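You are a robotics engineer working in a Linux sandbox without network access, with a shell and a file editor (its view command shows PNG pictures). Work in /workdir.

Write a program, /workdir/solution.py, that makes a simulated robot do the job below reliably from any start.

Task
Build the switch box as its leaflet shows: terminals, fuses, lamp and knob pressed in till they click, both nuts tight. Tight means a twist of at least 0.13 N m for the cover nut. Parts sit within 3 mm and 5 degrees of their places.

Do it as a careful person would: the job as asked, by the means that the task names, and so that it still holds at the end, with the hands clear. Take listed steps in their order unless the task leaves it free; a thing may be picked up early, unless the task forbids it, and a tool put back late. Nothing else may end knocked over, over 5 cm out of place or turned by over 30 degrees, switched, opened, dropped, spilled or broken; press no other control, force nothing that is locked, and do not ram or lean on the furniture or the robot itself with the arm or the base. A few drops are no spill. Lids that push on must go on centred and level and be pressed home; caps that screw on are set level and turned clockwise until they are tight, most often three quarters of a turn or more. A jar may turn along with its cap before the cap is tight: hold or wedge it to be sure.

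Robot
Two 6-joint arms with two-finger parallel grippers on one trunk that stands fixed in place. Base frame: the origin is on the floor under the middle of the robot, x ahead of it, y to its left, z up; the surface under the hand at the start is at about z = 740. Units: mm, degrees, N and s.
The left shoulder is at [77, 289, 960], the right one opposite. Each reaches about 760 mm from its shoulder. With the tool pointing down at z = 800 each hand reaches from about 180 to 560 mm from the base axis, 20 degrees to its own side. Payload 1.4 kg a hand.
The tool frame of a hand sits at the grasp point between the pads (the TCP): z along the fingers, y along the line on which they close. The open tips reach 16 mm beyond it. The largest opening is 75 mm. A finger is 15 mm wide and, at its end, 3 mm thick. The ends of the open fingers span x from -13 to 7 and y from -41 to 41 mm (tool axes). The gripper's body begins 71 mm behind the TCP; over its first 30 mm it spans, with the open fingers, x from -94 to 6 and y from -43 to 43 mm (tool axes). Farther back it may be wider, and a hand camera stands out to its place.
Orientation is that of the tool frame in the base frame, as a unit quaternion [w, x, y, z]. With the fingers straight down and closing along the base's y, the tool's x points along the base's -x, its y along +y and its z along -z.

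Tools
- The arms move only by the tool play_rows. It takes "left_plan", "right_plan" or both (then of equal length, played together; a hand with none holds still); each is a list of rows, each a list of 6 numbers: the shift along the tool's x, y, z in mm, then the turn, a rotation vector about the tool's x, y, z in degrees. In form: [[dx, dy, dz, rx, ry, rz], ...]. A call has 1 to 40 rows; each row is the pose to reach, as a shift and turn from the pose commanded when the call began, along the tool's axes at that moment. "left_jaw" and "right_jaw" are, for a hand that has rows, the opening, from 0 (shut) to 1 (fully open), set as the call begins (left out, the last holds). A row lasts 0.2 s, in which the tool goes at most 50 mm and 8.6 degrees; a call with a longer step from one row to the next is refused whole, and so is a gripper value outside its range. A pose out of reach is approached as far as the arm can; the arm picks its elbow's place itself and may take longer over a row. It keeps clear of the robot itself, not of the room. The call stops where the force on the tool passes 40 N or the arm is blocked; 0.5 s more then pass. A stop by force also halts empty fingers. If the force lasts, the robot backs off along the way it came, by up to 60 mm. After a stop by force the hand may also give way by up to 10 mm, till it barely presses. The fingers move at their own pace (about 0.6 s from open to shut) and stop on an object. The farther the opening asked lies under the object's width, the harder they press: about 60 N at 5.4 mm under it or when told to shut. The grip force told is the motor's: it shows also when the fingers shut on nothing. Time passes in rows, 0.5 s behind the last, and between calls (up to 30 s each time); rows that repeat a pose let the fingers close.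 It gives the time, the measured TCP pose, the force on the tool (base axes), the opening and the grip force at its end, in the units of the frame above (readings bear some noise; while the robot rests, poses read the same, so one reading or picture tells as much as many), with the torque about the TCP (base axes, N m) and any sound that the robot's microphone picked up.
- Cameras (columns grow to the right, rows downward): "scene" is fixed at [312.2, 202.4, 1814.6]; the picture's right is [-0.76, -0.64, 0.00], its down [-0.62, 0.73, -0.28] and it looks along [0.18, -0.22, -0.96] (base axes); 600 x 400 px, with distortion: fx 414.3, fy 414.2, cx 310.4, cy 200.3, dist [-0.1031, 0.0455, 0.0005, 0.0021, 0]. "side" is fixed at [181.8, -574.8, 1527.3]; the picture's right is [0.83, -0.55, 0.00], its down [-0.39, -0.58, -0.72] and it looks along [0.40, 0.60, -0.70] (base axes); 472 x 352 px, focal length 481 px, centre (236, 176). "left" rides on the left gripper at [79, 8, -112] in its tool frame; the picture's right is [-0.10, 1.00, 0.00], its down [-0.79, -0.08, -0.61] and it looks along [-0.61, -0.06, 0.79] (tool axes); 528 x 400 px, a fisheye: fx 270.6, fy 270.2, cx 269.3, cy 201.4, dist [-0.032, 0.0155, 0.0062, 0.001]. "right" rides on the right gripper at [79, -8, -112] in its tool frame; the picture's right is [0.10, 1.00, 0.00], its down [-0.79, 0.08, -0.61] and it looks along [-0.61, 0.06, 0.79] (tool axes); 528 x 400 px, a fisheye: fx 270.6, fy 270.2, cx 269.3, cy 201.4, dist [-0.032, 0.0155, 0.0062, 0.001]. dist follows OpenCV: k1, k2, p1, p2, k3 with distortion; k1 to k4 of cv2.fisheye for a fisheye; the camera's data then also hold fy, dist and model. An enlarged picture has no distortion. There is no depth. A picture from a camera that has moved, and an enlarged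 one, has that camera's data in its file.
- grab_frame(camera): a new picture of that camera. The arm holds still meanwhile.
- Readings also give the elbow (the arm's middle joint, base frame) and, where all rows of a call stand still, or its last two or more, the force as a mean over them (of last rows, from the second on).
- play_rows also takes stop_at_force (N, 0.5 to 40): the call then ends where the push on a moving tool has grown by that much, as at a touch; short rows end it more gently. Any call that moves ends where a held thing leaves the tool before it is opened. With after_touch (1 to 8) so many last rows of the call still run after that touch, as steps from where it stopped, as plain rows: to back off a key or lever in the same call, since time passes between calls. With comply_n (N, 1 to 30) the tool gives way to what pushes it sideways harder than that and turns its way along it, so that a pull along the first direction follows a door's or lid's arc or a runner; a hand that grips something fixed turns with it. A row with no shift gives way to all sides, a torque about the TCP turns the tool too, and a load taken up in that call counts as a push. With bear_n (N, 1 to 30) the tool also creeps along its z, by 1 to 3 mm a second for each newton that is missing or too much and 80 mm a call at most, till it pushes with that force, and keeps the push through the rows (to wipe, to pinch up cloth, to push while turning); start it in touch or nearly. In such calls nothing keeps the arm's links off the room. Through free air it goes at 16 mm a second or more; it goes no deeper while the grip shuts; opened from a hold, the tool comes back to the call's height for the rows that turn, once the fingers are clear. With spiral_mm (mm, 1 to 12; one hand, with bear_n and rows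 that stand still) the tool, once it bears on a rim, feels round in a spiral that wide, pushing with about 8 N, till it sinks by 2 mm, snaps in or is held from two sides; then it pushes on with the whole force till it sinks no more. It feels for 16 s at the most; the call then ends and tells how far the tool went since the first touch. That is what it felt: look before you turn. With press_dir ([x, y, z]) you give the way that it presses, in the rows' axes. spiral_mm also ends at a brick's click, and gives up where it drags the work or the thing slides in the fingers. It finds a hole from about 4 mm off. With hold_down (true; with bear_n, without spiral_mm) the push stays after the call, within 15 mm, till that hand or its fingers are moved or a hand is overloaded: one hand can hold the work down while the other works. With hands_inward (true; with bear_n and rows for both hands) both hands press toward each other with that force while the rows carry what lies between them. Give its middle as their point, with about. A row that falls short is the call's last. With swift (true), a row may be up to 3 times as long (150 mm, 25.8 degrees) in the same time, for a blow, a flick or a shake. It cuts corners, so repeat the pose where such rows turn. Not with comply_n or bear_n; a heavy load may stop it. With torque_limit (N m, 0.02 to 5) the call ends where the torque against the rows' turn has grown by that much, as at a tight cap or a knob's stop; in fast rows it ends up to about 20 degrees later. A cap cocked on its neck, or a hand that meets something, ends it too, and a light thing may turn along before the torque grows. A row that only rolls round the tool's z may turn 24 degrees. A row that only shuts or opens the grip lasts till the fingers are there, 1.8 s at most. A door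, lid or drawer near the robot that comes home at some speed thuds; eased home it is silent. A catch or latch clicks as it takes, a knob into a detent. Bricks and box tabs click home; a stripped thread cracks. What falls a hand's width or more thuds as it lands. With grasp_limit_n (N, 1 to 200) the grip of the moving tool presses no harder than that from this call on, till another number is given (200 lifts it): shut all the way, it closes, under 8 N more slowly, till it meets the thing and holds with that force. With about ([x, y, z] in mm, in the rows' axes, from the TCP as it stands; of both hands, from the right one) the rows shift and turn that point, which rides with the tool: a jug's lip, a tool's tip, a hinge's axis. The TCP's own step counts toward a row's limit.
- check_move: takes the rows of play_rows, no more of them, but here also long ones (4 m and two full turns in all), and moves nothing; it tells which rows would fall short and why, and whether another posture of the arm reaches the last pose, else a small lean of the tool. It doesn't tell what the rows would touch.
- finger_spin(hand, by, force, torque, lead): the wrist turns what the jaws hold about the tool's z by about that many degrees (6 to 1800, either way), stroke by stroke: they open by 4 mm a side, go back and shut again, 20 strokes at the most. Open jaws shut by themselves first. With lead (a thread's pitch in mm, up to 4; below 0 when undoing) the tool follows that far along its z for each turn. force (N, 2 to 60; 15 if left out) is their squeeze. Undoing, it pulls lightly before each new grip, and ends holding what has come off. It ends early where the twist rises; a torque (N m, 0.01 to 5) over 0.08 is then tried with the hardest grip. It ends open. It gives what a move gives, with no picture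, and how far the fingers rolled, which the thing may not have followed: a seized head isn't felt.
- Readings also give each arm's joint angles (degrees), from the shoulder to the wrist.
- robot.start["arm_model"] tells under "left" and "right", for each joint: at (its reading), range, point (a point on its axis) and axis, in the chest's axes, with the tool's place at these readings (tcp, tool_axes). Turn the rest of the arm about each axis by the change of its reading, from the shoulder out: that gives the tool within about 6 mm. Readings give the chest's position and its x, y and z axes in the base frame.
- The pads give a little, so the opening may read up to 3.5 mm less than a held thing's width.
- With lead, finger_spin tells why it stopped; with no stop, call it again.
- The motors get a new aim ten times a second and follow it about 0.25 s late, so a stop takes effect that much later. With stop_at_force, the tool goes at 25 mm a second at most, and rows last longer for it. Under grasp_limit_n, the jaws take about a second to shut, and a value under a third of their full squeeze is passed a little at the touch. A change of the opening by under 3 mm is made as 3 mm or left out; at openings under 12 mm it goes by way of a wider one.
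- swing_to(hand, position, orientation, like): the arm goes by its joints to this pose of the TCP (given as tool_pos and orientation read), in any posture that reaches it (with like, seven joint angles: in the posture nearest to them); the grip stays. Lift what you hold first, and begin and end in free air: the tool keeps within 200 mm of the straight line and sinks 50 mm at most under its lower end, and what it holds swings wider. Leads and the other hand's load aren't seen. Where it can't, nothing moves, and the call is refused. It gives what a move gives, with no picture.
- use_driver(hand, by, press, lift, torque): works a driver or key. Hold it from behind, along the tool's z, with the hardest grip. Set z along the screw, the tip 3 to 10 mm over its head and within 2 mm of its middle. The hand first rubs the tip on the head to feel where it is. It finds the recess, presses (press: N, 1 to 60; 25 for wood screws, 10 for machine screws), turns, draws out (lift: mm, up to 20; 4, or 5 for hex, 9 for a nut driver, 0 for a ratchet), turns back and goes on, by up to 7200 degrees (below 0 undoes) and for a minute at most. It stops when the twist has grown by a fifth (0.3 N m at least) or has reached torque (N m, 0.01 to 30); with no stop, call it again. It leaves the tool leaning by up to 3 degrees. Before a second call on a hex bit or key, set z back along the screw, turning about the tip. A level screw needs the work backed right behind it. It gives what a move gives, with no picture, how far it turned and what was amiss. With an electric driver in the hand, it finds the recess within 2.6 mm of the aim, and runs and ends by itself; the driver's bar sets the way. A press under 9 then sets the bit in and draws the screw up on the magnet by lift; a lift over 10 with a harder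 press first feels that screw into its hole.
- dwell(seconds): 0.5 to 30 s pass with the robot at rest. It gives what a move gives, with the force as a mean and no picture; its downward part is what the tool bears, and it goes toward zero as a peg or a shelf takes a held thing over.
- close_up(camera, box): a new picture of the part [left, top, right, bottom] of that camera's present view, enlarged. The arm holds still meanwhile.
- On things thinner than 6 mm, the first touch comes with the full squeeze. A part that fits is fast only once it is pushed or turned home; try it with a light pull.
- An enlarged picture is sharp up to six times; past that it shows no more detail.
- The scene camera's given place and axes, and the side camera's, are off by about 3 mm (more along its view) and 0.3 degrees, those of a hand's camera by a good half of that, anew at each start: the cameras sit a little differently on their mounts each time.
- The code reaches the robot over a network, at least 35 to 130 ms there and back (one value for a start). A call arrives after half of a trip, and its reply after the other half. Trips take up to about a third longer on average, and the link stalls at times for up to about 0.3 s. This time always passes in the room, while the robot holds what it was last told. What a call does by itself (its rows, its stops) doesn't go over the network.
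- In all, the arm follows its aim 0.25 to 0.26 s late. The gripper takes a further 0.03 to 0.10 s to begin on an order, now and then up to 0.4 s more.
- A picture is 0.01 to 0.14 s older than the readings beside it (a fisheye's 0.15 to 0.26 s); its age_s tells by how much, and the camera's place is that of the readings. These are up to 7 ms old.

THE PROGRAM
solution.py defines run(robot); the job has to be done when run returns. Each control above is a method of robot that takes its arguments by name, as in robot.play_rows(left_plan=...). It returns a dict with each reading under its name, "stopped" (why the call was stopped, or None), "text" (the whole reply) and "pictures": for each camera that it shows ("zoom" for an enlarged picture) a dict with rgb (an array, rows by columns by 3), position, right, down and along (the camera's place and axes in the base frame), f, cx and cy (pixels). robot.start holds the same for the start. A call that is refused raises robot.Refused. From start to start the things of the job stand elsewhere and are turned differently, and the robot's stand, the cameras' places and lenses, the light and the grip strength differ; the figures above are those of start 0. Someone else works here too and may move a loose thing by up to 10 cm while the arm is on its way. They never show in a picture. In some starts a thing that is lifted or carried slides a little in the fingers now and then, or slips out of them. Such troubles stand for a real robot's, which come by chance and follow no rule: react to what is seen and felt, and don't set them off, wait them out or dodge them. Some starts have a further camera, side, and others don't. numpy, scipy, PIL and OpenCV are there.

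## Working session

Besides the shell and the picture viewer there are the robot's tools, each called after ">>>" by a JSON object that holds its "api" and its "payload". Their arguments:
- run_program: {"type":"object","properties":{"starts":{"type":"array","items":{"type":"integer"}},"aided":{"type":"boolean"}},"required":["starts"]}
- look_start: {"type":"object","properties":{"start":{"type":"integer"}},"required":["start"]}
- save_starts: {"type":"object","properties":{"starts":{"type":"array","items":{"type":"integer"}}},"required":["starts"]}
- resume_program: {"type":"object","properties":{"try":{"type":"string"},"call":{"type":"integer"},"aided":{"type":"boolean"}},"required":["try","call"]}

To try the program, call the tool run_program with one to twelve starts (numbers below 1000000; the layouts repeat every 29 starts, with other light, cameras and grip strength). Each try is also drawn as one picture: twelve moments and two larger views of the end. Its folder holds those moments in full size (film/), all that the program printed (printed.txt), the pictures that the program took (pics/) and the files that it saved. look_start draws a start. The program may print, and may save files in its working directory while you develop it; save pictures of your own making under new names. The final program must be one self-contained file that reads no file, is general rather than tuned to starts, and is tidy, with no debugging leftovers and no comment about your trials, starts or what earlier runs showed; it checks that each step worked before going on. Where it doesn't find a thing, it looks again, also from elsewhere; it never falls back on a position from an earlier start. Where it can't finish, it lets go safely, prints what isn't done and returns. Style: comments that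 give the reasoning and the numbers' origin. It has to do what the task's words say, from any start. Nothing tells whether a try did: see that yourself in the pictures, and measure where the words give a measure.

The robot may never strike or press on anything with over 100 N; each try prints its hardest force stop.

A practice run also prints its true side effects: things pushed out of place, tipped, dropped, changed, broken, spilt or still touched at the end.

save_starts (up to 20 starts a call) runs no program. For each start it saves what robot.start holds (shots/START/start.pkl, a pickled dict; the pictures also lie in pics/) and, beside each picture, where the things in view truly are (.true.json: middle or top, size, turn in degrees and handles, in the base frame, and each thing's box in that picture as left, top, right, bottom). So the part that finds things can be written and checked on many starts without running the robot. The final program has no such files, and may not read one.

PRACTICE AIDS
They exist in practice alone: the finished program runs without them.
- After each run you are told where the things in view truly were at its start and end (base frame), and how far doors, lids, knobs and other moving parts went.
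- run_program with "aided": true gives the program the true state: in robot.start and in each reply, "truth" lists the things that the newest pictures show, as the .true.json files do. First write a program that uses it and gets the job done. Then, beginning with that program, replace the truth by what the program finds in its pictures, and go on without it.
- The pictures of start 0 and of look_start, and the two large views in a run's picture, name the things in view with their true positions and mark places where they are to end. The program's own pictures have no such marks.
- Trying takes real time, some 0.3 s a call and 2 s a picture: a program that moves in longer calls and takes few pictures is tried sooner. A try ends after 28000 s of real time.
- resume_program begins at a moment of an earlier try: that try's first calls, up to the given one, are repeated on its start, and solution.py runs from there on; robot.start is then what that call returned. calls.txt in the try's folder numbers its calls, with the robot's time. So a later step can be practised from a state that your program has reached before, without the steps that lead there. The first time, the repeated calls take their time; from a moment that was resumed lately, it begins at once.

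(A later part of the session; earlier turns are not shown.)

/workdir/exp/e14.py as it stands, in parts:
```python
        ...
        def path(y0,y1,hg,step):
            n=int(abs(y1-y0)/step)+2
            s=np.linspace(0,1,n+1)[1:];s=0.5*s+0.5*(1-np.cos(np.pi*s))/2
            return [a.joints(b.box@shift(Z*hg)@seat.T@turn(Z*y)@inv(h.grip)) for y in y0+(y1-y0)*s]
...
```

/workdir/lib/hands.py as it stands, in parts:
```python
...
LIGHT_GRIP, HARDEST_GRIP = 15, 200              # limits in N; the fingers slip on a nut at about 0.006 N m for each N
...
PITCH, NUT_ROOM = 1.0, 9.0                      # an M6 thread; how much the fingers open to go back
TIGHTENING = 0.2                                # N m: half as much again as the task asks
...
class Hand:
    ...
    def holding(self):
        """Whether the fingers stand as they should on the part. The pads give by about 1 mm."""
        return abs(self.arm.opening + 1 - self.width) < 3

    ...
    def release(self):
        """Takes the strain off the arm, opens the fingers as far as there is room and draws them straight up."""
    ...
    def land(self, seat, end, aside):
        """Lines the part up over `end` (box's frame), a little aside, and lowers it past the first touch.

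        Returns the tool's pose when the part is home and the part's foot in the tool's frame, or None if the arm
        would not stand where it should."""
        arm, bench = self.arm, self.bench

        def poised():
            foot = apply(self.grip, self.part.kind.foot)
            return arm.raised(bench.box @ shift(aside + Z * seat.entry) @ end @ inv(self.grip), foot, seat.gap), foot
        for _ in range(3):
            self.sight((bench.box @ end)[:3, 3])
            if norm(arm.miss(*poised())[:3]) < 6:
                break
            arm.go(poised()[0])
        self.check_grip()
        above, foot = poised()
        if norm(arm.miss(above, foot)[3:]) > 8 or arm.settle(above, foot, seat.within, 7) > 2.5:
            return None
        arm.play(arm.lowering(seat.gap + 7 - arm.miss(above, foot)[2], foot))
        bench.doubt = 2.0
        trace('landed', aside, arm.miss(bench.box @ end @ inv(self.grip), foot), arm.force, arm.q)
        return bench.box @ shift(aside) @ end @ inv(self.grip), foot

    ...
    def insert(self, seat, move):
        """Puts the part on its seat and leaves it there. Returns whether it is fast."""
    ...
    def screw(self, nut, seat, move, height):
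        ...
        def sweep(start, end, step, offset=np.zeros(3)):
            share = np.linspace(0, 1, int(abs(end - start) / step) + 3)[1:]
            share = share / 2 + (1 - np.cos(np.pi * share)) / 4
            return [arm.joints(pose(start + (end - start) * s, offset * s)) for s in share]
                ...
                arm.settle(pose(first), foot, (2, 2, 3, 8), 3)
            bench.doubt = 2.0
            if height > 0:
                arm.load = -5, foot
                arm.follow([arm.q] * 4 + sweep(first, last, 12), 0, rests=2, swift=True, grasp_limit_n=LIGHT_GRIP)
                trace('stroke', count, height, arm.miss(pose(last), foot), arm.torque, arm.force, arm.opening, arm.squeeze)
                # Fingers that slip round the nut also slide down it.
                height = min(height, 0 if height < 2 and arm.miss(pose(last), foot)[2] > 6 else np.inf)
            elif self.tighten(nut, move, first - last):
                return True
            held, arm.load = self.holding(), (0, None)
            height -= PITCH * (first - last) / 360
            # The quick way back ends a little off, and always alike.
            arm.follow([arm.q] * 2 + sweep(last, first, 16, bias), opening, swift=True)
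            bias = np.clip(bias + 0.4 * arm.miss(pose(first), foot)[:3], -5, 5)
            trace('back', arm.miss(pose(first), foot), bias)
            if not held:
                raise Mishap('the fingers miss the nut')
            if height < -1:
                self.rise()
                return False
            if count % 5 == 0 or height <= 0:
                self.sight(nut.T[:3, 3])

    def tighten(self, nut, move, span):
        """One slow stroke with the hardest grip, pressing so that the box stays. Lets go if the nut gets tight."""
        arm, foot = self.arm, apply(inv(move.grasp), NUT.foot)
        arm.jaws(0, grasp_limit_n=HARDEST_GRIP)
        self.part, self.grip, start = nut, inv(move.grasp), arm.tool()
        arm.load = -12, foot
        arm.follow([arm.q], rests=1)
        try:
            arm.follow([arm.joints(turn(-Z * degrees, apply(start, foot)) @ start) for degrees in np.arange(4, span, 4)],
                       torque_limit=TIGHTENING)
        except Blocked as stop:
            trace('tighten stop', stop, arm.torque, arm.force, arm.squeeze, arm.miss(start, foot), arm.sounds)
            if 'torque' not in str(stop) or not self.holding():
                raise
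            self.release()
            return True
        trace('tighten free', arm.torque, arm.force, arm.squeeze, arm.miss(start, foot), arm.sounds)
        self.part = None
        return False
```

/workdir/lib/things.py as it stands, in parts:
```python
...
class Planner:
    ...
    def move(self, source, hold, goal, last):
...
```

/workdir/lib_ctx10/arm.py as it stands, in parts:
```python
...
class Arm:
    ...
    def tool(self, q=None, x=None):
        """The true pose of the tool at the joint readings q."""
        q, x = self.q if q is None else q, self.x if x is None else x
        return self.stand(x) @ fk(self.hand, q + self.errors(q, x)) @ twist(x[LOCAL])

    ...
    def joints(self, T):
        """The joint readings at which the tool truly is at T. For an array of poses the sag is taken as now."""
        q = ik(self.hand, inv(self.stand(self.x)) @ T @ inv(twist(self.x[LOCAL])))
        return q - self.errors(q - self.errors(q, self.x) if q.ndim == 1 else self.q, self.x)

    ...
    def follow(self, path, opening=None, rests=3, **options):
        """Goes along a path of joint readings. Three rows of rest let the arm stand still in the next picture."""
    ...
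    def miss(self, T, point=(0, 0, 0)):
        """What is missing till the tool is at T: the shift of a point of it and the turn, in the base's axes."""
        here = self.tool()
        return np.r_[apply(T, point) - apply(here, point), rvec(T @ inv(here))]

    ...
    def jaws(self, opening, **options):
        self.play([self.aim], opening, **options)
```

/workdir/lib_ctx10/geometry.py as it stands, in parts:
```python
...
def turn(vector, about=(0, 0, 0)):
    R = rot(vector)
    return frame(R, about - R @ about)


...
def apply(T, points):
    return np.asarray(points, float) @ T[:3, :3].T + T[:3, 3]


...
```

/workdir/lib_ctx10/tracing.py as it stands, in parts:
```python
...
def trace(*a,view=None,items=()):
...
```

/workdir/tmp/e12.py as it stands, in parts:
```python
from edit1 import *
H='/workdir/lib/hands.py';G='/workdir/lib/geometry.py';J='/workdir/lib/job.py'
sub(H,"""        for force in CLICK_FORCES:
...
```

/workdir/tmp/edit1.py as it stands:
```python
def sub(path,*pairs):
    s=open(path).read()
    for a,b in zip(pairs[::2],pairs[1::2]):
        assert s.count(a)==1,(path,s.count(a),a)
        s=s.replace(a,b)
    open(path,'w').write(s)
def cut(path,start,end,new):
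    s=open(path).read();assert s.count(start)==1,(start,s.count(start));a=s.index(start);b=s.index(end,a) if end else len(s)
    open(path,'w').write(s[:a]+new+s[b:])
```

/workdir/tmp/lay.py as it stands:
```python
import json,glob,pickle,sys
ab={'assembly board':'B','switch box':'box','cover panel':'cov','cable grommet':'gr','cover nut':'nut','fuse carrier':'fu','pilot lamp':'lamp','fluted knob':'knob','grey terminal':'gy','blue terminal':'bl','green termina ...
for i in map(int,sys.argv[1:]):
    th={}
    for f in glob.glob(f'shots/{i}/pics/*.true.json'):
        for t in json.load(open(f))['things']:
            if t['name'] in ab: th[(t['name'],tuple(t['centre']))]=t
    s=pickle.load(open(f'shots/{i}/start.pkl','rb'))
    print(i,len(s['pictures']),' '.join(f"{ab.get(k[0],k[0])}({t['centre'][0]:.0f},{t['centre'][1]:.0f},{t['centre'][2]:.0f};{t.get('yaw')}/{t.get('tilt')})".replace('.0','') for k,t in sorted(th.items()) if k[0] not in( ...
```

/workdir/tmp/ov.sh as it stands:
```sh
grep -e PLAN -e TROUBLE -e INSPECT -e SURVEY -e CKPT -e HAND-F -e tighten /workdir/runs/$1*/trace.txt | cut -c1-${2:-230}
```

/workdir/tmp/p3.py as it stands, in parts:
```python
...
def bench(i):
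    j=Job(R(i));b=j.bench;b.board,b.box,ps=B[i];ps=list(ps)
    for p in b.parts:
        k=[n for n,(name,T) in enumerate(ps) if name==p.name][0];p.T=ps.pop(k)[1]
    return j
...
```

```bash
cd /workdir; tmp/ov.sh 034 220 | grep -i -e nut -e tighten; grep -e "\] stroke" runs/034*/trace.txt | cut -c1-150 | sed -n '1~3p'; python3 tmp/lay.py $(seq 0 28) | sed 's/ bl(.*box(/ box(/' | tr '\n' ' '
```

```text
[495 1417s] CKPT 495 cover nut t= 928.90 
[495 1418s] PLAN cover nut 1.10 ['l w21 d4.0 CD10>CD10 (0.0,0.0)'] 
[522 1499s] INSPECT cover nut [-0.22  0.13  5.86  0.   -0.28  0.  ] 0.56 
[592 1849s] tighten stop stopped in row 29 (left hand): the torque grew by the amount asked; the commanded pose is now the measured one [ 0.08 -0.18 -0.09] [-0.6  0.8  2.6] 60.70 [  0.78  -1.43   2.58   0.29   0.23 113.0
[599 1862s] INSPECT cover nut [-0.14  0.2   0.16 -0.06 -0.29 -0.01] 0.56 
[599 1862s] CKPT 599 cover nut t= 1134.80 
[599 1863s] PLAN cover nut 1.58 ['r w21 d1.5 CD35>CD35 (0.0,0.4)'] 
[688 2088s] TROUBLE cover nut the cover nut does not go in 
[712 2137s] PLAN cover nut 1.58 ['l w21 d1.5 CD35>CD35 (0.0,0.4)'] 
[739 2206s] INSPECT cover nut [-0.14  0.2   6.3   0.15 -0.15 -0.  ] 0.50 
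[795 2550s] tighten free [-0.11  0.03  0.06] [-3.1  2.5 12.2] 60.00 [  3.09  -2.32   8.08   0.16  -1.55 107.66] [] 
[800 2590s] tighten free [-0.13  0.05  0.1 ] [-3.3  1.7 11.8] 60.10 [  2.32  -3.39   7.59   0.07  -1.64 107.6 ] [] 
[805 2628s] tighten free [0.05 0.02 0.12] [-3.7  0.7 11.4] 59.80 [  4.76  -0.24   7.66   0.49  -1.42 108.25] [] 
[810 2644s] INSPECT cover nut [-0.13  0.15  0.7   0.03 -0.18 -0.  ] 0.52 
[823 2701s] tighten stop stopped in row 21 (left hand): the torque grew by the amount asked; the commanded pose is now the measured one [ 0.06 -0.19 -0.1 ] [-0.8  0.6  2.2] 60.10 [ 2.75  0.07  3.19 -0.2  -0.83 79.81] [] 
[830 2712s] INSPECT cover nut [-0.09  0.16  0.26 -0.05 -0.18 -0.  ] 0.53 
[529 1525s] stroke 1 5.36 [ 1.27  0.44  1.92  0.22 -0.24  0.26] [-0.04  0.04  0.05] [-2.3  0.7  0.4] 21.10 13.40 
[543 1595s] stroke 4 4.03 [ 1.01 -2.2   2.    0.37 -0.46 -0.43] [-0.02  0.09  0.01] [ 0.6  0.1 -0.1] 21.30 12.00 
[556 1661s] stroke 7 2.69 [ 0.44 -0.76  2.7   0.33 -0.5  -0.2 ] [0.02 0.   0.06] [-1.9 -0.9  5. ] 21.10 10.30 
[571 1730s] stroke 10 1.36 [ 0.46 -0.86 -0.22  0.68 -0.15 -0.28] [-0.04  0.03  0.05] [-1.5  0.7  1.8] 20.70 13.40 
[585 1801s] stroke 13 0.03 [ 0.72  0.05  0.23  0.83 -0.29 -0.16] [-0.04  0.02 -0.01] [ 1.9 -0.9  2.3] 21.10 14.60 
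[752 2266s] stroke 3 5.18 [ 1.66 -1.82  4.42 -0.78 -0.58  0.06] [-0.05 -0.06  0.03] [-5.2  1.8  3.8] 20.70 14.20 
[759 2324s] stroke 6 4.24 [ 1.01 -2.11  5.4  -1.   -0.55 -0.04] [-0.04 -0.03  0.07] [-6.1  2.6  5.5] 21.30 13.10 
[767 2382s] stroke 9 3.31 [ 1.66 -3.08  6.21 -1.03 -0.61 -0.09] [-0.04 -0.06  0.05] [-5.6  3.2  5.9] 20.70 13.80 
[778 2438s] stroke 12 2.38 [ 1.27 -3.25  5.07 -0.78 -0.44 -0.2 ] [-0.04 -0.01  0.04] [-4.8  2.8  5.3] 21.30 14.00 
[787 2494s] stroke 15 1.44 [ 1.24 -1.9   4.61 -0.9  -0.48 -0.07] [-0.04 -0.05  0.04] [-2.3  1.5  5.8] 20.70 14.40 
0 4 box(521,70,781;-90/0) 1 4 box(521,20,781;-90/0) 2 4 box(521,-80,781;-90/0) 3 4 box(521,-30,781;-90/0) 4 4 box(521,70,781;-90/0) 5 4 box(521,-30,781;-90/0) 6 4 box(521,120,781;-90/0) 7 4 box(521,-30,781;-90/0) 8 4 box(521,20,781;-90/0) 9 4 box(521,-30,781;-90/0) 10 4 box(521,120,781;-90/0) 11 4 box(521,120,781;-90/0) 12 4 box(521,-80,781;-90/0) 13 4 box(521,70,781;-90/0) 14 4 box(521,120,781;-90/0) 15 4 box(521,20,781;-90/0) 16 4 box(521,120,781;-90/0) 17 4 box(521,20,781;-90/0) 18 4 box(521,120,781;-90/0) 19 4 box(521,70,781;-90/0) 20 4 box(521,20,781;-90/0) 21 4 box(521,70,781;-90/0) 22 4 box(521,120,781;-90/0) 23 4 box(521,120,781;-90/0) 24 4 box(521,-30,781;-90/0) 25 4 box(521,-80,781;-90/0) 26 4 box(521,120,781;-90/0) 27 4 box(521,70,781;-90/0) 28 4 box(521,20,781;-90/0) 
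```

```bash
cd /workdir; python3 - <<'E'
import sys;sys.path.insert(0,'tmp')
from edit1 import *
sub('lib/hands.py','''            bench.doubt = 2.0
            if height > 0:
''','''            bench.doubt, reached = 2.0, last
            if height > 0:
''','''            elif self.tighten(nut, move, first - last):
                return True
            held, arm.load = self.holding(), (0, None)
            height -= PITCH * (first - last) / 360
            # The quick way back ends a little off, and always alike.
            arm.follow([arm.q] * 2 + sweep(last, first, 16, bias), opening, swift=True)
''','''            else:
                # A stop late in a stroke may have another cause; a tight nut stops the next one as it begins.
                reached = first - self.tighten(nut, move, first - last)
                if first - reached < 25:
                    self.release()
                    return True
                self.part = None
            held, arm.load = self.holding(), (0, None)
            height -= PITCH * (first - reached) / 360
            # The quick way back ends a little off, and always alike.
            arm.follow([arm.q] * 2 + sweep(reached, first, 16, bias), opening, swift=True)
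''')
cut('lib/hands.py',"    def tighten(self",None,'''    def tighten(self, nut, move, span):
        """One slow stroke with the hardest grip, pressing so that the box stays. Returns how far it turns."""
        arm, foot = self.arm, apply(inv(move.grasp), NUT.foot)
        arm.jaws(0, grasp_limit_n=HARDEST_GRIP)
        self.part, self.grip, start = nut, inv(move.grasp), arm.tool()
        arm.load = -12, foot
        arm.follow([arm.q], rests=1)
        try:
            arm.follow([arm.joints(turn(-Z * degrees, apply(start, foot)) @ start) for degrees in np.arange(4, span, 4)],
                       torque_limit=TIGHTENING)
        except Blocked as stop:
            trace('tighten stop', stop, arm.torque, arm.force, arm.squeeze, arm.miss(start, foot), arm.sounds)
            if 'torque' not in str(stop) or not self.holding():
                raise
            return arm.miss(start)[5]
        trace('tighten free', arm.torque, arm.force, arm.squeeze, arm.miss(start, foot), arm.sounds)
        return span
''')
E
sed -n '/def screw/,/def tighten/p' lib/hands.py | tail -42; grep -n "heapq\|cKDTree" lib/*.py
```

```text
        def sweep(start, end, step, offset=np.zeros(3)):
            share = np.linspace(0, 1, int(abs(end - start) / step) + 3)[1:]
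            share = share / 2 + (1 - np.cos(np.pi * share)) / 4
            return [arm.joints(pose(start + (end - start) * s, offset * s)) for s in share]
        height = min(height - 0.5, seat.loose)
        self.hover(pose(first), opening)
        self.sight(nut.T[:3, 3])
        arm.go(pose(first, Z * 14))
        arm.settle(pose(first, Z * 14), foot, (1.5, 4, 2, 5), 3)
        arm.go(pose(first), 25)
        for count in itertools.count(1):
            if norm(arm.miss(pose(first), foot)[:3]) > 3:
                arm.settle(pose(first), foot, (2, 2, 3, 8), 3)
            bench.doubt, reached = 2.0, last
            if height > 0:
                arm.load = -5, foot
                arm.follow([arm.q] * 4 + sweep(first, last, 12), 0, rests=2, swift=True, grasp_limit_n=LIGHT_GRIP)
                trace('stroke', count, height, arm.miss(pose(last), foot), arm.torque, arm.force, arm.opening, arm.squeeze)
                # Fingers that slip round the nut also slide down it.
                height = min(height, 0 if height < 2 and arm.miss(pose(last), foot)[2] > 6 else np.inf)
            else:
                # A stop late in a stroke may have another cause; a tight nut stops the next one as it begins.
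                reached = first - self.tighten(nut, move, first - last)
                if first - reached < 25:
                    self.release()
                    return True
                self.part = None
            held, arm.load = self.holding(), (0, None)
            height -= PITCH * (first - reached) / 360
            # The quick way back ends a little off, and always alike.
            arm.follow([arm.q] * 2 + sweep(reached, first, 16, bias), opening, swift=True)
            bias = np.clip(bias + 0.4 * arm.miss(pose(first), foot)[:3], -5, 5)
            trace('back', arm.miss(pose(first), foot), bias)
            if not held:
                raise Mishap('the fingers miss the nut')
            if height < -1:
                self.rise()
                return False
            if count % 5 == 0 or height <= 0:
                self.sight(nut.T[:3, 3])

    def tighten(self, nut, move, span):
lib/geometry.py:2:import heapq
lib/geometry.py:7:from scipy.spatial import ConvexHull, cKDTree
```

```bash
cd /workdir; sed -i '/^import heapq$/d; s/from scipy.spatial import ConvexHull, cKDTree/from scipy.spatial import ConvexHull/' lib/geometry.py; python3 tmp/p2.py 1 10 13 7 17; python3 build.py tmp/built.py; cp exp/dev.py solution.py
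```

```text
1 moves 18 20s
10 moves 21 18s 
   cover nu 1.0s l w21 d7.0 BD0>BD0 (0.0,0.0)@-130,190,11 | l w21 d1.5 BD35>CD55 (0.0,0.5) stroke 96
13 moves 19 22s 
  the grey terminal had to be shoved into the open
7 moves 19 16s 
   cable gr 0.6s l w13 d1.5 CD40>CD40 (5.4,0.1)
17 moves 23 21s
2309 lines
```

>>> {"api": "run_program", "payload": {"starts": [42,36,46]}}

```text
start 42: the program ran to its end; ended at 1369 s after 665 calls; force stops 0; side effects: none; picture: runs/036_start42/film.png
truly, at the start (base frame, mm): cable grommet middle [512.0, 200.0, 765.0], turned -105.0 degrees; cable grommet middle [393.0, 314.0, 765.0], turned -81.0 degrees; cover panel middle [606.0, 295.0, 776.0], turned -90.0 degrees; grey terminal middle [626.0, -273.0, 754.0], turned -92.0 degrees; blue terminal middle [326.0, -131.0, 747.0], turned -39.0 degrees; green terminal middle [419.0, -77.0, 759.0], turned -52.0 degrees; fuse carrier middle [541.0, -134.0, 761.0], turned 86.0 degrees; cover nut middle [456.0, 341.0, 759.0], turned -177.0 degrees; fuse carrier middle [510.0, -85.0, 761.0], turned -163.0 degrees; cover nut middle [371.0, -121.0, 759.0], turned -6.0 degrees; pilot lamp middle [556.0, -225.0, 768.0], turned 90.0 degrees; fluted knob middle [606.0, -92.0, 760.0], turned 101.0 degrees; switch box middle [521.0, 70.0, 781.0], turned -90.0 degrees; assembly board middle [521.0, 70.0, 752.0], turned -90.0 degrees
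truly, at the end (base frame, mm): cable grommet middle [489.0, 160.0, 781.0], turned -88.0 degrees; cable grommet middle [494.0, -19.0, 781.0], turned -88.0 degrees; cover panel middle [522.0, 72.0, 806.0], turned -88.0 degrees; grey terminal middle [536.0, 122.0, 771.0], turned 92.0 degrees; blue terminal middle [537.0, 105.0, 771.0], turned -88.0 degrees; green terminal middle [537.0, 88.0, 771.0], turned -88.0 degrees; fuse carrier middle [539.0, 26.0, 774.0], turned -88.0 degrees; cover nut middle [520.0, 148.0, 803.0], turned 129.0 degrees; fuse carrier middle [538.0, 56.0, 774.0], turned -88.0 degrees; cover nut middle [524.0, -4.0, 803.0], turned -58.0 degrees; pilot lamp middle [487.0, 31.0, 796.0], turned 25.0 degrees; fluted knob middle [485.0, 111.0, 804.0], turned 152.0 degrees; ear defenders middle [100.0, -800.0, 1001.0], turned 170.0 degrees; safety goggles middle [-100.0, -700.0, 997.0], turned -170.0 degrees; top tool cabinet drawer middle [-100.0, -667.0, 872.0], slid to 0.0 (shut 0.0, open 375.0); folded work shirt middle [489.0, 596.0, 769.0], turned -89.0 degrees
truly, parts that move: top tool cabinet drawer slides from 0 (shut) to 375 (open) mm: 0 at the start, 0 to 0 on the way, 0 at the end
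grey terminal: the grey terminal had to be shoved into the open
The switch box is built.

start 36: the program ran to its end; ended at 1249 s after 634 calls; force stops 0; side effects: none; picture: runs/036_start36/film.png
truly, at the start (base frame, mm): cable grommet middle [420.0, -89.0, 765.0], turned 88.0 degrees; cable grommet middle [610.0, -25.0, 765.0], turned -106.0 degrees; cover panel middle [606.0, 195.0, 776.0], turned -90.0 degrees; grey terminal middle [632.0, -354.0, 759.0], turned 170.0 degrees; blue terminal middle [333.0, -273.0, 747.0], turned -78.0 degrees; green terminal middle [441.0, -193.0, 759.0], turned -173.0 degrees; fuse carrier middle [396.0, -194.0, 761.0], turned 39.0 degrees; cover nut middle [449.0, 274.0, 759.0], turned -145.0 degrees; fuse carrier middle [603.0, -259.0, 761.0], turned 111.0 degrees; cover nut middle [345.0, -189.0, 747.0], turned 87.0 degrees; pilot lamp middle [556.0, -325.0, 768.0], turned 90.0 degrees; fluted knob middle [488.0, -200.0, 760.0], turned 90.0 degrees; switch box middle [521.0, -30.0, 781.0], turned -90.0 degrees; assembly board middle [521.0, -30.0, 752.0], turned -90.0 degrees
truly, at the end (base frame, mm): cable grommet middle [487.0, -119.0, 781.0], turned 89.0 degrees; cable grommet middle [490.0, 60.0, 781.0], turned -91.0 degrees; cover panel middle [518.0, -29.0, 806.0], turned -91.0 degrees; grey terminal middle [536.0, 20.0, 771.0], turned 89.0 degrees; blue terminal middle [535.0, 3.0, 771.0], turned 89.0 degrees; green terminal middle [535.0, -14.0, 771.0], turned -91.0 degrees; fuse carrier middle [534.0, -46.0, 774.0], turned -91.0 degrees; cover nut middle [520.0, 46.0, 803.0], turned -109.0 degrees; fuse carrier middle [534.0, -76.0, 774.0], turned -91.0 degrees; cover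 nut middle [518.0, -106.0, 803.0], turned 83.0 degrees; pilot lamp middle [481.0, -68.0, 796.0], turned 126.0 degrees; fluted knob middle [483.0, 11.0, 804.0], turned -75.0 degrees; ear defenders middle [100.0, -900.0, 1001.0], turned 170.0 degrees; folded work shirt middle [490.0, 496.0, 769.0], turned -89.0 degrees; safety goggles middle [-100.0, -800.0, 997.0], turned -170.0 degrees; folded work shirt middle [507.0, 501.0, 749.0], turned -91.0 degrees
The switch box is built.

start 46: the program ran to its end; ended at 1508 s after 739 calls; force stops 0; side effects: none; picture: runs/036_start46/film.png
truly, at the start (base frame, mm): cable grommet middle [393.0, 173.0, 765.0], turned -46.0 degrees; cable grommet middle [612.0, 123.0, 765.0], turned 115.0 degrees; cover panel middle [606.0, 245.0, 776.0], turned -90.0 degrees; grey terminal middle [627.0, -273.0, 759.0], turned -139.0 degrees; blue terminal middle [591.0, -129.0, 759.0], turned 60.0 degrees; green terminal middle [360.0, -155.0, 759.0], turned -170.0 degrees; fuse carrier middle [327.0, -227.0, 749.0], turned -141.0 degrees; cover nut middle [424.0, 379.0, 747.0], turned -71.0 degrees; fuse carrier middle [480.0, -147.0, 761.0], turned 157.0 degrees; cover nut middle [410.0, -159.0, 759.0], turned -123.0 degrees; pilot lamp middle [556.0, -275.0, 768.0], turned 90.0 degrees; fluted knob middle [538.0, -122.0, 760.0], turned 164.0 degrees; switch box middle [521.0, 20.0, 781.0], turned -90.0 degrees; assembly board middle [521.0, 20.0, 752.0], turned -90.0 degrees
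truly, at the end (base frame, mm): cable grommet middle [490.0, 110.0, 781.0], turned -89.0 degrees; cable grommet middle [491.0, -70.0, 781.0], turned 91.0 degrees; cover panel middle [521.0, 19.0, 806.0], turned -90.0 degrees; grey terminal middle [536.0, 70.0, 771.0], turned 91.0 degrees; blue terminal middle [536.0, 53.0, 771.0], turned 90.0 degrees; green terminal middle [537.0, 36.0, 771.0], turned 90.0 degrees; fuse carrier middle [536.0, -26.0, 774.0], turned -90.0 degrees; cover nut middle [521.0, -56.0, 803.0], turned 11.0 degrees; fuse carrier middle [536.0, 4.0, 774.0], turned -90.0 degrees; cover nut middle [520.0, 96.0, 803.0], turned -132.0 degrees; pilot lamp middle [485.0, -21.0, 796.0], turned 113.0 degrees; fluted knob middle [484.0, 60.0, 804.0], turned 90.0 degrees; ear defenders middle [100.0, -850.0, 1001.0], turned 170.0 degrees; safety goggles middle [-100.0, -750.0, 997.0], turned -170.0 degrees; folded work shirt middle [490.0, 546.0, 769.0], turned -89.0 degrees; top tool cabinet drawer middle [-100.0, -717.0, 872.0], slid to 0.0 (shut 0.0, open 375.0)
truly, parts that move: top tool cabinet drawer slides from 0 (shut) to 375 (open) mm: 0 at the start, 0 to 0 on the way, 0 at the end
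green terminal: the green terminal is not where it was
fuse carrier: the fingers miss the fuse carrier
The switch box is built.
```

```bash
cd /workdir; cat > tmp/sm.sh <<'E'
for r in /workdir/runs/$1*; do echo "== $r"; grep -e PLAN -e TROUBLE -e INSPECT -e tighten -e landed -e "SURVEY missing \['" $r/trace.txt | sed 's/stopped in row \([0-9]*\).*measured one/row \1/; s/  */ /g; s/\[ /[/g; s/\(landed [^]]*\] [^]]*\]\).*/\1/; s/^\[\([0-9]*\) [0-9]*s\]/\1/' | cut -c1-${2:-170}; done
E
chmod +x tmp/sm.sh; tmp/sm.sh 036
```

```text
== /workdir/runs/036_start36
43 PLAN green terminal 2.67 ['r w40 d1.5 CD45>BD45 (0.2,0.0)@-130,-230,14', 'r w40 d7.0 CD40>CD40 (0.0,0.2)'] 
77 landed [0. 0. 0.] [0.43 0.63 -3.26 -0.28 -0.2 0.36]
84 INSPECT green terminal [-0. -0.15 0.52 0.06 0.1 -0.06] 0.85 
84 PLAN blue terminal 4.00 ['r w22 d1.5 CD0>CD0 (0.0,0.0)@-71,-249,7', 'r w40 d1.5 BD35>CD55 (0.0,0.0)@-131,111,14', 'l w40 d1.5 CD40>CD40 (0.0,0.2)'] 
127 landed [0. 0. 0.] [0.39 -0.04 -3.89 -0.41 -0.06 -0.26]
135 INSPECT blue terminal [0.01 -0.14 0.38 0.61 -0.19 0.03] 0.77 
135 PLAN grey terminal 3.48 ['r w40 d1.5 CD45>BD45 (0.2,0.0)@-131,31,14', 'l w40 d7.0 CD40>CD40 (0.0,1.0)'] 
176 landed [0. 0. 0.] [0.43 -0.42 -4.43 -0.49 -0.43 0.25]
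184 INSPECT grey terminal [0.01 -0.01 0.47 0.11 -0.16 0.11] 0.73 
184 PLAN fuse carrier 3.08 ['r w42 d4.0 CD0>BD0 (0.0,0.0)@-111,-209,9', 'r w42 d1.5 BD35>CD55 (0.0,0.7)'] 
221 landed [-0. 0. -0.] [-0.62 0.18 -8.44 0.14 0.1 0.31]
229 INSPECT fuse carrier [0.93 -0.16 -1.18 -0.17 0.42 -0.47] 0.85 
229 PLAN fuse carrier 4.10 ['r w18 d4.0 CD25>CD25 (0.0,0.0)@-109,-211,9', 'r w42 d4.0 BD35>CD55 (0.0,0.3)@36,-176,16', 'r w42 d1.5 CD25>CD25 (0.0,0.1)'] 
276 landed [-0. 0. -0.] [0.43 -0.33 -8.04 0.11 0.49 -0.66]
285 INSPECT fuse carrier [0.47 0.03 -0.85 -0.02 0.31 -0.26] 0.85 
285 PLAN cable grommet 6.60 ['l w13 d1.5 CD40>CD40 (5.3,0.1)'] 
304 landed [0. 0. 0.] [-0.4 0.18 -21.39 -0.35 0.16 0.66]
312 landed [-0.6 -0. -0. ] [1.22 -0.17 -18.36 0.17 -0.07 -0.96]
319 INSPECT cable grommet [-0.08 -0.37 -0.54 -0.33 0.12 0.2 ] 0.84 
319 PLAN cable grommet 1.03 ['r w13 d10.0 CD15>CD15 (0.0,0.0)'] 
335 landed [0. 0. 0.] [0.52 -0.06 -17.36 0.26 -0.36 0.1 ]
342 INSPECT cable grommet [-0.13 0.26 -0.78 -0.03 0.06 -0.19] 0.89 
342 PLAN cover panel 1.13 ['l w60 d10.0 CD35>CD35 (0.0,0.1)'] 
362 landed [0. -0. -0.] [0.41 -0.28 -12.69 -0.55 0.18 -0.01]
369 INSPECT cover panel [-0.43 0.42 -1.03 0.24 0.16 -0.38] 0.96 
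369 PLAN cover nut 1.40 ['l w21 d1.5 CD25>CD25 (0.0,0.2)'] 
384 landed [0. -0. -0.] [-0.1 -0.18 -12.89 -0.35 0.15 -0.28]
395 landed [-1.25 0.83 0. ] [0.72 -0.8 -13.02 -0.35 -0.02 -0.75]
405 landed [1.25 -0.83 -0. ] [-0.65 0.35 -9.57 -0.13 0.45 0.14]
410 PLAN turning l w21 d1.5 CD25>CD25 (0.0,0.2) 
413 INSPECT cover nut [-0.3 -0.28 6.15 0.02 -0.11 0. ] 0.60 
462 tighten free [-0.08 -0.01 0.09] [-4.8 2.4 12.6] 53.30 [1.55 -1.79 4.81 -0.07 -1.33 123.62] [] 
467 tighten stop row 25 [-0.01 -0.05 -0.12] [2.1 0. 4. ] 53.40 [1.19 -1.1 2.29 -0.28 -0.87 98.79] [] 
472 tighten stop row 4 [0.11 -0.03 -0.27] [-4.8 5.1 -2.8] 52.60 [1.14 0.66 1.78 -0.34 0.52 8.57] [] 
479 INSPECT cover nut [-0.33 -0.25 0.59 0.21 0.12 0. ] 0.62 
479 PLAN cover nut 1.13 ['r w21 d4.0 CD15>CD15 (0.0,0.0)'] 
495 landed [0. 0. -0.] [-0.19 -0.02 -7.6 -0.16 -0.21 -0.92]
499 PLAN turning r w21 d4.0 CD15>CD15 (0.0,0.0) 
502 INSPECT cover nut [-0.4 -0.24 6.38 0.14 -0.09 0.01] 0.59 
573 tighten stop row 3 [-0.03 -0.07 -0.14] [-1.6 -0.2 1.4] 52.90 [0.1 -0.26 1.42 -0.11 0.11 8.86] [] 
580 INSPECT cover nut [-0.51 -0.3 -0.08 0.13 -0.11 0. ] 0.60 
580 PLAN fluted knob 1.17 ['r w27 d4.0 BD10>BD10 (0.0,0.1)'] 
599 landed [-0. 0. -0.] [-0.11 0.19 -8.26 0.82 -0.32 -0.73]
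608 INSPECT fluted knob [-0.15 0.47 -0.48 -0.01 0.1 0.03] 0.80 
608 PLAN pilot lamp 1.08 ['r w18 d4.0 CD0>CD0 (0.0,0.0)'] 
624 landed [0. -0. -0.] [0.65 0.45 -10.7 1.22 0.15 -0.16]
633 INSPECT pilot lamp [-0.4 0.08 -0.61 -0.04 -0.14 -0. ] 0.79 
== /workdir/runs/036_start42
45 PLAN green terminal 3.56 ['r w40 d4.0 CD0>BD0 (0.0,0.0)@-130,-109,7', 'r w40 d1.5 BD35>CD55 (0.0,0.0)@-130,-29,14', 'l w40 d7.0 BD5>BD5 (0.0,0.0)'] 
91 landed [0. 0. 0.] [1.12 -0.34 -3.83 0.02 -0.12 -1.15]
101 INSPECT green terminal [-0.08 0.02 0.37 -0.02 0.07 0.5 ] 0.73 
101 PLAN blue terminal 3.78 ['r w40 d4.0 CD0>BD0 (0.0,0.0)@-130,-108,7', 'r w40 d1.5 BD35>CD55 (0.0,0.0)@-130,-28,14', 'l w40 d4.0 BD0>CD0 (0.0,0.2)'] 
152 landed [0. 0. 0.] [1.5 -1.44 -3.02 0.82 -0.41 0.88]
160 INSPECT blue terminal [0.01 0. 0.38 -0.15 -0.31 0.56] 0.70 
160 PLAN grey terminal 28.85 ['r w40 d1.5 CD27>CD20 (24.7,0.0)@-130,-108,7', 'r w40 d1.5 BD35>CD55 (0.0,0.0)@-130,-108,14', 'l w40 d1.5 CD25>CD25 (0.0,0.4)'] 
160 PLAN shove grey terminal right [668.46 -264.16 766.16] [570.46 -264.16 766.16] [0.61 0.04 -0.79] [-0.06 1. 0. ] 
167 TROUBLE grey terminal the grey terminal had to be shoved into the open 
183 PLAN grey terminal 4.55 ['r w22 d1.5 CD25>CD25 (0.3,0.0)@-130,-109,7', 'r w40 d1.5 BD35>CD55 (0.0,0.0)@-130,-109,14', 'l w40 d1.5 CD25>CD25 (0.0,0.4)'] 
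229 landed [0. 0. 0.] [1.13 -0.45 -3.95 -0.25 -0.29 -0.16]
236 INSPECT grey terminal [0.02 -0.01 0.58 0.29 -0.23 0.26] 0.56 
236 PLAN fuse carrier 3.15 ['r w18 d4.0 CD20>CD20 (0.1,0.0)@-70,-170,9', 'r w42 d1.5 BD35>CD55 (0.0,0.7)'] 
272 landed [-0. 0. -0.] [-0.49 0.64 -8.46 -0.2 -0. 0.24]
281 INSPECT fuse carrier [-0.03 -0.15 -0.46 -0.03 0.13 -0.62] 0.91 
281 PLAN fuse carrier 3.71 ['r w42 d1.5 CD45>BD45 (0.7,0.1)@34,-235,16', 'r w18 d1.5 CD35>CD35 (0.0,0.4)'] 
310 landed [0. 0. -0.] [-0.13 -0.27 -7.79 0.2 0.11 -0.48]
319 INSPECT fuse carrier [0.12 -0.11 -1.11 0.43 -0.14 0.02] 0.78 
319 PLAN cable grommet 1.03 ['l w13 d10.0 CD15>CD15 (0.0,0.0)'] 
335 landed [0. 0. 0.] [1.17 -0. -16.81 -0.21 -0.28 0.42]
342 INSPECT cable grommet [-0.21 -0.21 -0.63 -0.32 0.01 -0.19] 0.83 
342 PLAN cable grommet 1.07 ['l w13 d10.0 CD25>CD25 (0.0,0.1)'] 
362 landed [0. 0. 0.] [-1.14 0.94 -25.56 0.96 0.49 -2.06]
370 landed [-0.6 -0. -0. ] [1.25 -0.68 -16.86 0.07 -0.32 -0.61]
377 INSPECT cable grommet [-0.16 0.01 -0.51 -0.25 0.04 0.14] 0.78 
377 PLAN cover panel 1.07 ['l w60 d10.0 CD25>CD25 (0.0,0.1)'] 
393 landed [0. -0. -0.] [1.08 -0.38 -11.55 0.23 -0.19 -0.1 ]
400 INSPECT cover panel [-0.17 0.5 -0.43 0.11 0.25 0.09] 0.96 
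400 PLAN cover nut 1.09 ['l w21 d4.0 CD10>CD10 (0.0,0.0)'] 
416 landed [0. -0. -0.] [0.78 0.05 -7.59 0.05 -0.25 0.16]
420 PLAN turning l w21 d4.0 CD10>CD10 (0.0,0.0) 
423 INSPECT cover nut [-0.27 0.36 6.77 0.08 -0.21 0. ] 0.57 
491 tighten stop row 3 [-0.07 -0.24 -0.11] [-2.6 0. 2.2] 54.10 [-0.44 -0.4 1.31 0.08 0.29 9.06] [] 
498 INSPECT cover nut [-0.2 0.46 0.93 0.03 -0.05 0. ] 0.56 
498 PLAN cover nut 1.54 ['l w21 d1.5 CD40>CD40 (0.0,0.3)'] 
519 landed [0. -0. -0.] [0.18 -0.06 -9.82 -0.04 -0.31 0.49]
524 PLAN turning l w21 d1.5 CD30>CD30 (0.0,0.4) 
527 INSPECT cover nut [-0.21 0.13 6.56 -0.07 -0.04 -0. ] 0.55 
583 tighten stop row 4 [0.03 -0.04 -0.2 ] [-5. 4.7 -1.7] 54.00 [2.46 0.59 1.52 -0.19 0.04 13.07] [] 
590 INSPECT cover nut [-0.17 0.25 0.56 0.2 -0.2 0. ] 0.56 
590 PLAN fluted knob 1.34 ['r w27 d1.5 CD35>CD35 (0.0,0.1)'] 
608 landed [0. 0. -0.] [-0.08 -0.48 -10.24 0.15 0.18 0.11]
616 landed [-0.99 -1.13 0. ] [0.39 1.05 -8.58 0.44 -0.07 0.05]
625 INSPECT fluted knob [-0.33 0.18 0.65 -0.18 -0.02 0. ] 0.60 
639 INSPECT fluted knob [0.02 0.11 -0.74 0.17 -0.05 0. ] 0.79 
639 PLAN pilot lamp 1.21 ['r w18 d4.0 CD25>CD25 (0.0,0.1)'] 
654 landed [0. 0. -0.] [-0.08 1.1 -12.24 -0.87 0.14 0.41]
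664 INSPECT pilot lamp [0.07 -0.08 -0.4 0.22 0.03 0. ] 0.72 
== /workdir/runs/036_start46
45 PLAN green terminal inf [] 
45 PLAN shove green terminal left [352.92 -118.28 763.12] [352.92 -156.28 763.12] [0.38 -0.59 -0.71] [0.75 -0.24 0.61] 
50 TROUBLE green terminal the green terminal is not where it was 
67 PLAN green terminal 3.67 ['r w40 d4.0 BD0>CD0 (0.0,0.0)@-130,-90,7', 'r w40 d1.5 BD35>CD55 (0.0,0.0)@-130,-90,14', 'l w40 d7.0 CD35>CD35 (0.0,0.1)'] 
113 landed [0. 0. 0.] [1.21 -0.17 -4.48 -0.57 -0.11 -0.41]
120 INSPECT green terminal [0.01 -0.11 0.4 0.56 -0.1 0.08] 0.76 
120 PLAN blue terminal 4.02 ['r w40 d1.5 CD30>CD30 (0.0,0.0)@-130,-90,7', 'r w40 d1.5 BD35>CD55 (0.0,0.0)@-130,-90,14', 'l w40 d1.5 CD40>CD40 (0.0,0.1)'] 
167 landed [0. 0. 0.] [0.89 -0.66 -4.5 -0.27 0.4 0.4 ]
176 INSPECT blue terminal [-0.04 -0.21 0.31 0.6 -0.25 -0.47] 0.76 
176 PLAN grey terminal 4.31 ['r w40 d1.5 CD30>CD30 (0.0,0.0)@-130,-90,7', 'r w40 d1.5 BD35>CD55 (0.0,0.0)@-130,-90,14', 'l w40 d1.5 CD25>CD25 (0.0,0.4)'] 
224 landed [0. 0. 0.] [0.45 -0.25 -3.54 -0.43 -0.36 -0.9 ]
233 INSPECT grey terminal [-0.29 -0.02 -3.69 -0.11 0.32 0.24] 0.51 
233 PLAN fuse carrier 3.08 ['r w42 d4.0 CD0>CD0 (0.0,0.0)@-131,-90,9', 'r w42 d1.5 BD35>CD55 (0.0,0.7)'] 
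275 landed [0.07 -1.5 0. ] [-0.12 0.7 -8.71 0.04 -0. -0.16]
285 INSPECT fuse carrier [0.53 -0.26 -0.48 -0.06 0.39 -0.35] 0.85 
285 PLAN fuse carrier 4.09 ['r w18 d4.0 CD5>CD5 (0.0,0.0)@-127,-290,9', 'r w42 d1.5 CD50>BD40 (0.0,0.1)@37,-234,16', 'r w18 d1.5 CD25>CD25 (0.0,0.2)'] 
294 TROUBLE fuse carrier the fingers miss the fuse carrier 
312 PLAN fuse carrier 4.09 ['r w42 d4.0 BD0>CD0 (0.0,0.0)@-67,-250,9', 'r w42 d1.5 CD50>BD40 (0.0,0.1)@37,-234,16', 'r w18 d1.5 CD25>CD25 (0.0,0.2)'] 
357 landed [0. 0. -0.] [0.52 0.27 -8.34 -0.05 0.32 0.03]
366 INSPECT fuse carrier [0.07 -0.24 -1.2 0.25 -0.01 -0.08] 0.75 
366 PLAN cable grommet 1.03 ['l w13 d10.0 CD15>CD15 (0.0,0.0)'] 
384 landed [0. 0. 0.] [0.85 -0.06 -18.03 0.13 -0.41 -1.25]
391 INSPECT cable grommet [-0.06 -0.1 -0.68 -0.2 0.16 0.16] 0.87 
391 PLAN cable grommet 1.35 ['l w13 d1.5 CD35>CD35 (0.1,0.1)'] 
410 landed [0. 0. 0.] [0.91 -0.46 -18.7 -0.26 0.61 -0.71]
417 INSPECT cable grommet [-0.08 0.14 -0.65 0.19 0.02 0.95] 0.75 
417 PLAN cover panel 1.09 ['l w60 d10.0 CD25>CD25 (0.0,0.1)'] 
437 landed [0. -0. -0.] [0.02 0.53 -14.88 -0.47 0.99 -0. ]
445 INSPECT cover panel [0.07 -0.38 -0.26 -0.18 0.27 -0.28] 0.96 
445 PLAN cover nut 1.29 ['l w21 d1.5 CD30>CD30 (0.0,0.1)'] 
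464 landed [0. -0. -0.] [0.19 -0.09 -7.81 -0.28 -0.4 0.43]
468 PLAN turning l w21 d4.0 CD15>CD15 (0.0,0.0) 
471 INSPECT cover nut [-0.15 0.18 5.52 -0.05 -0.14 0. ] 0.51 
530 tighten free [0.05 -0.11 0.05] [-1.2 0.7 12. ] 56.80 [0.38 -1.7 3.91 -0.14 -1.73 156.27] [] 
536 tighten stop row 24 [-0.02 -0.03 -0.12] [-0.3 0.4 2.3] 57.00 [1.84 -0.82 1.75 -0.35 -0.6 93.49] [] 
542 INSPECT cover nut [-0.08 0.24 -0.23 -0.02 -0.05 0. ] 0.51 
549 tighten stop row 3 [0.03 0.03 -0.35] [-2.2 1. 1.2] 57.00 [0.01 -0.49 0.99 -0.14 0.14 5.4 ] [] 
556 INSPECT cover nut [-0.07 0.25 -0.09 -0.12 -0.1 0. ] 0.52 
556 PLAN cover nut 4.49 ['l w21 d1.5 CD0>BD0 (0.0,0.0)@-130,190,7', 'l w21 d1.5 BD35>CD55 (0.3,0.0)@-128,-210,11', 'r w21 d1.5 BD35>CD55 (0.0,0.4)'] 
606 landed [0. 0. -0.] [0.56 0.3 -9.48 0.15 -0.36 -0.48]
611 PLAN turning r w21 d1.5 CD25>CD25 (0.0,0.2) 
614 INSPECT cover nut [0.08 -0.07 5.74 -0.03 0.19 -0. ] 0.57 
660 tighten free [0.07 -0.04 0.02] [-2. -1.3 12.9] 56.60 [0.95 1.26 4.22 0.83 -0.26 140.24] [] 
665 tighten stop row 28 [0.02 -0.12 -0.19] [-1.1 0.6 2.8] 57.00 [0.57 0.98 1.73 0.42 -0.36 106.83] [] 
671 INSPECT cover nut [0.23 0.01 -0.05 0.1 0.14 0. ] 0.56 
681 tighten stop row 3 [0. 0.35 -0.31] [-5.7 -1.3 -0.1] 56.60 [-0.11 1.39 1.8 -0.22 0.01 5.78] [] 
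688 INSPECT cover nut [0.19 -0.01 -0.01 0.15 0.07 0. ] 0.55 
688 PLAN fluted knob 1.26 ['r w27 d1.5 CD25>CD25 (0.0,0.1)'] 
706 landed [0. 0. -0.] [0.97 0.62 -4.1 0.11 -0.38 -2.61]
714 INSPECT fluted knob [0.44 0.13 -0.26 0.1 0.03 0. ] 0.88 
714 PLAN pilot lamp 1.09 ['r w18 d4.0 BD10>BD10 (0.0,0.0)'] 
729 landed [0. -0. -0.] [0.92 0.58 -11.48 -0.17 -0.58 -0.07]
738 INSPECT pilot lamp [-0.31 -0.21 0.17 0.02 -0.09 -0.01] 0.80 
```

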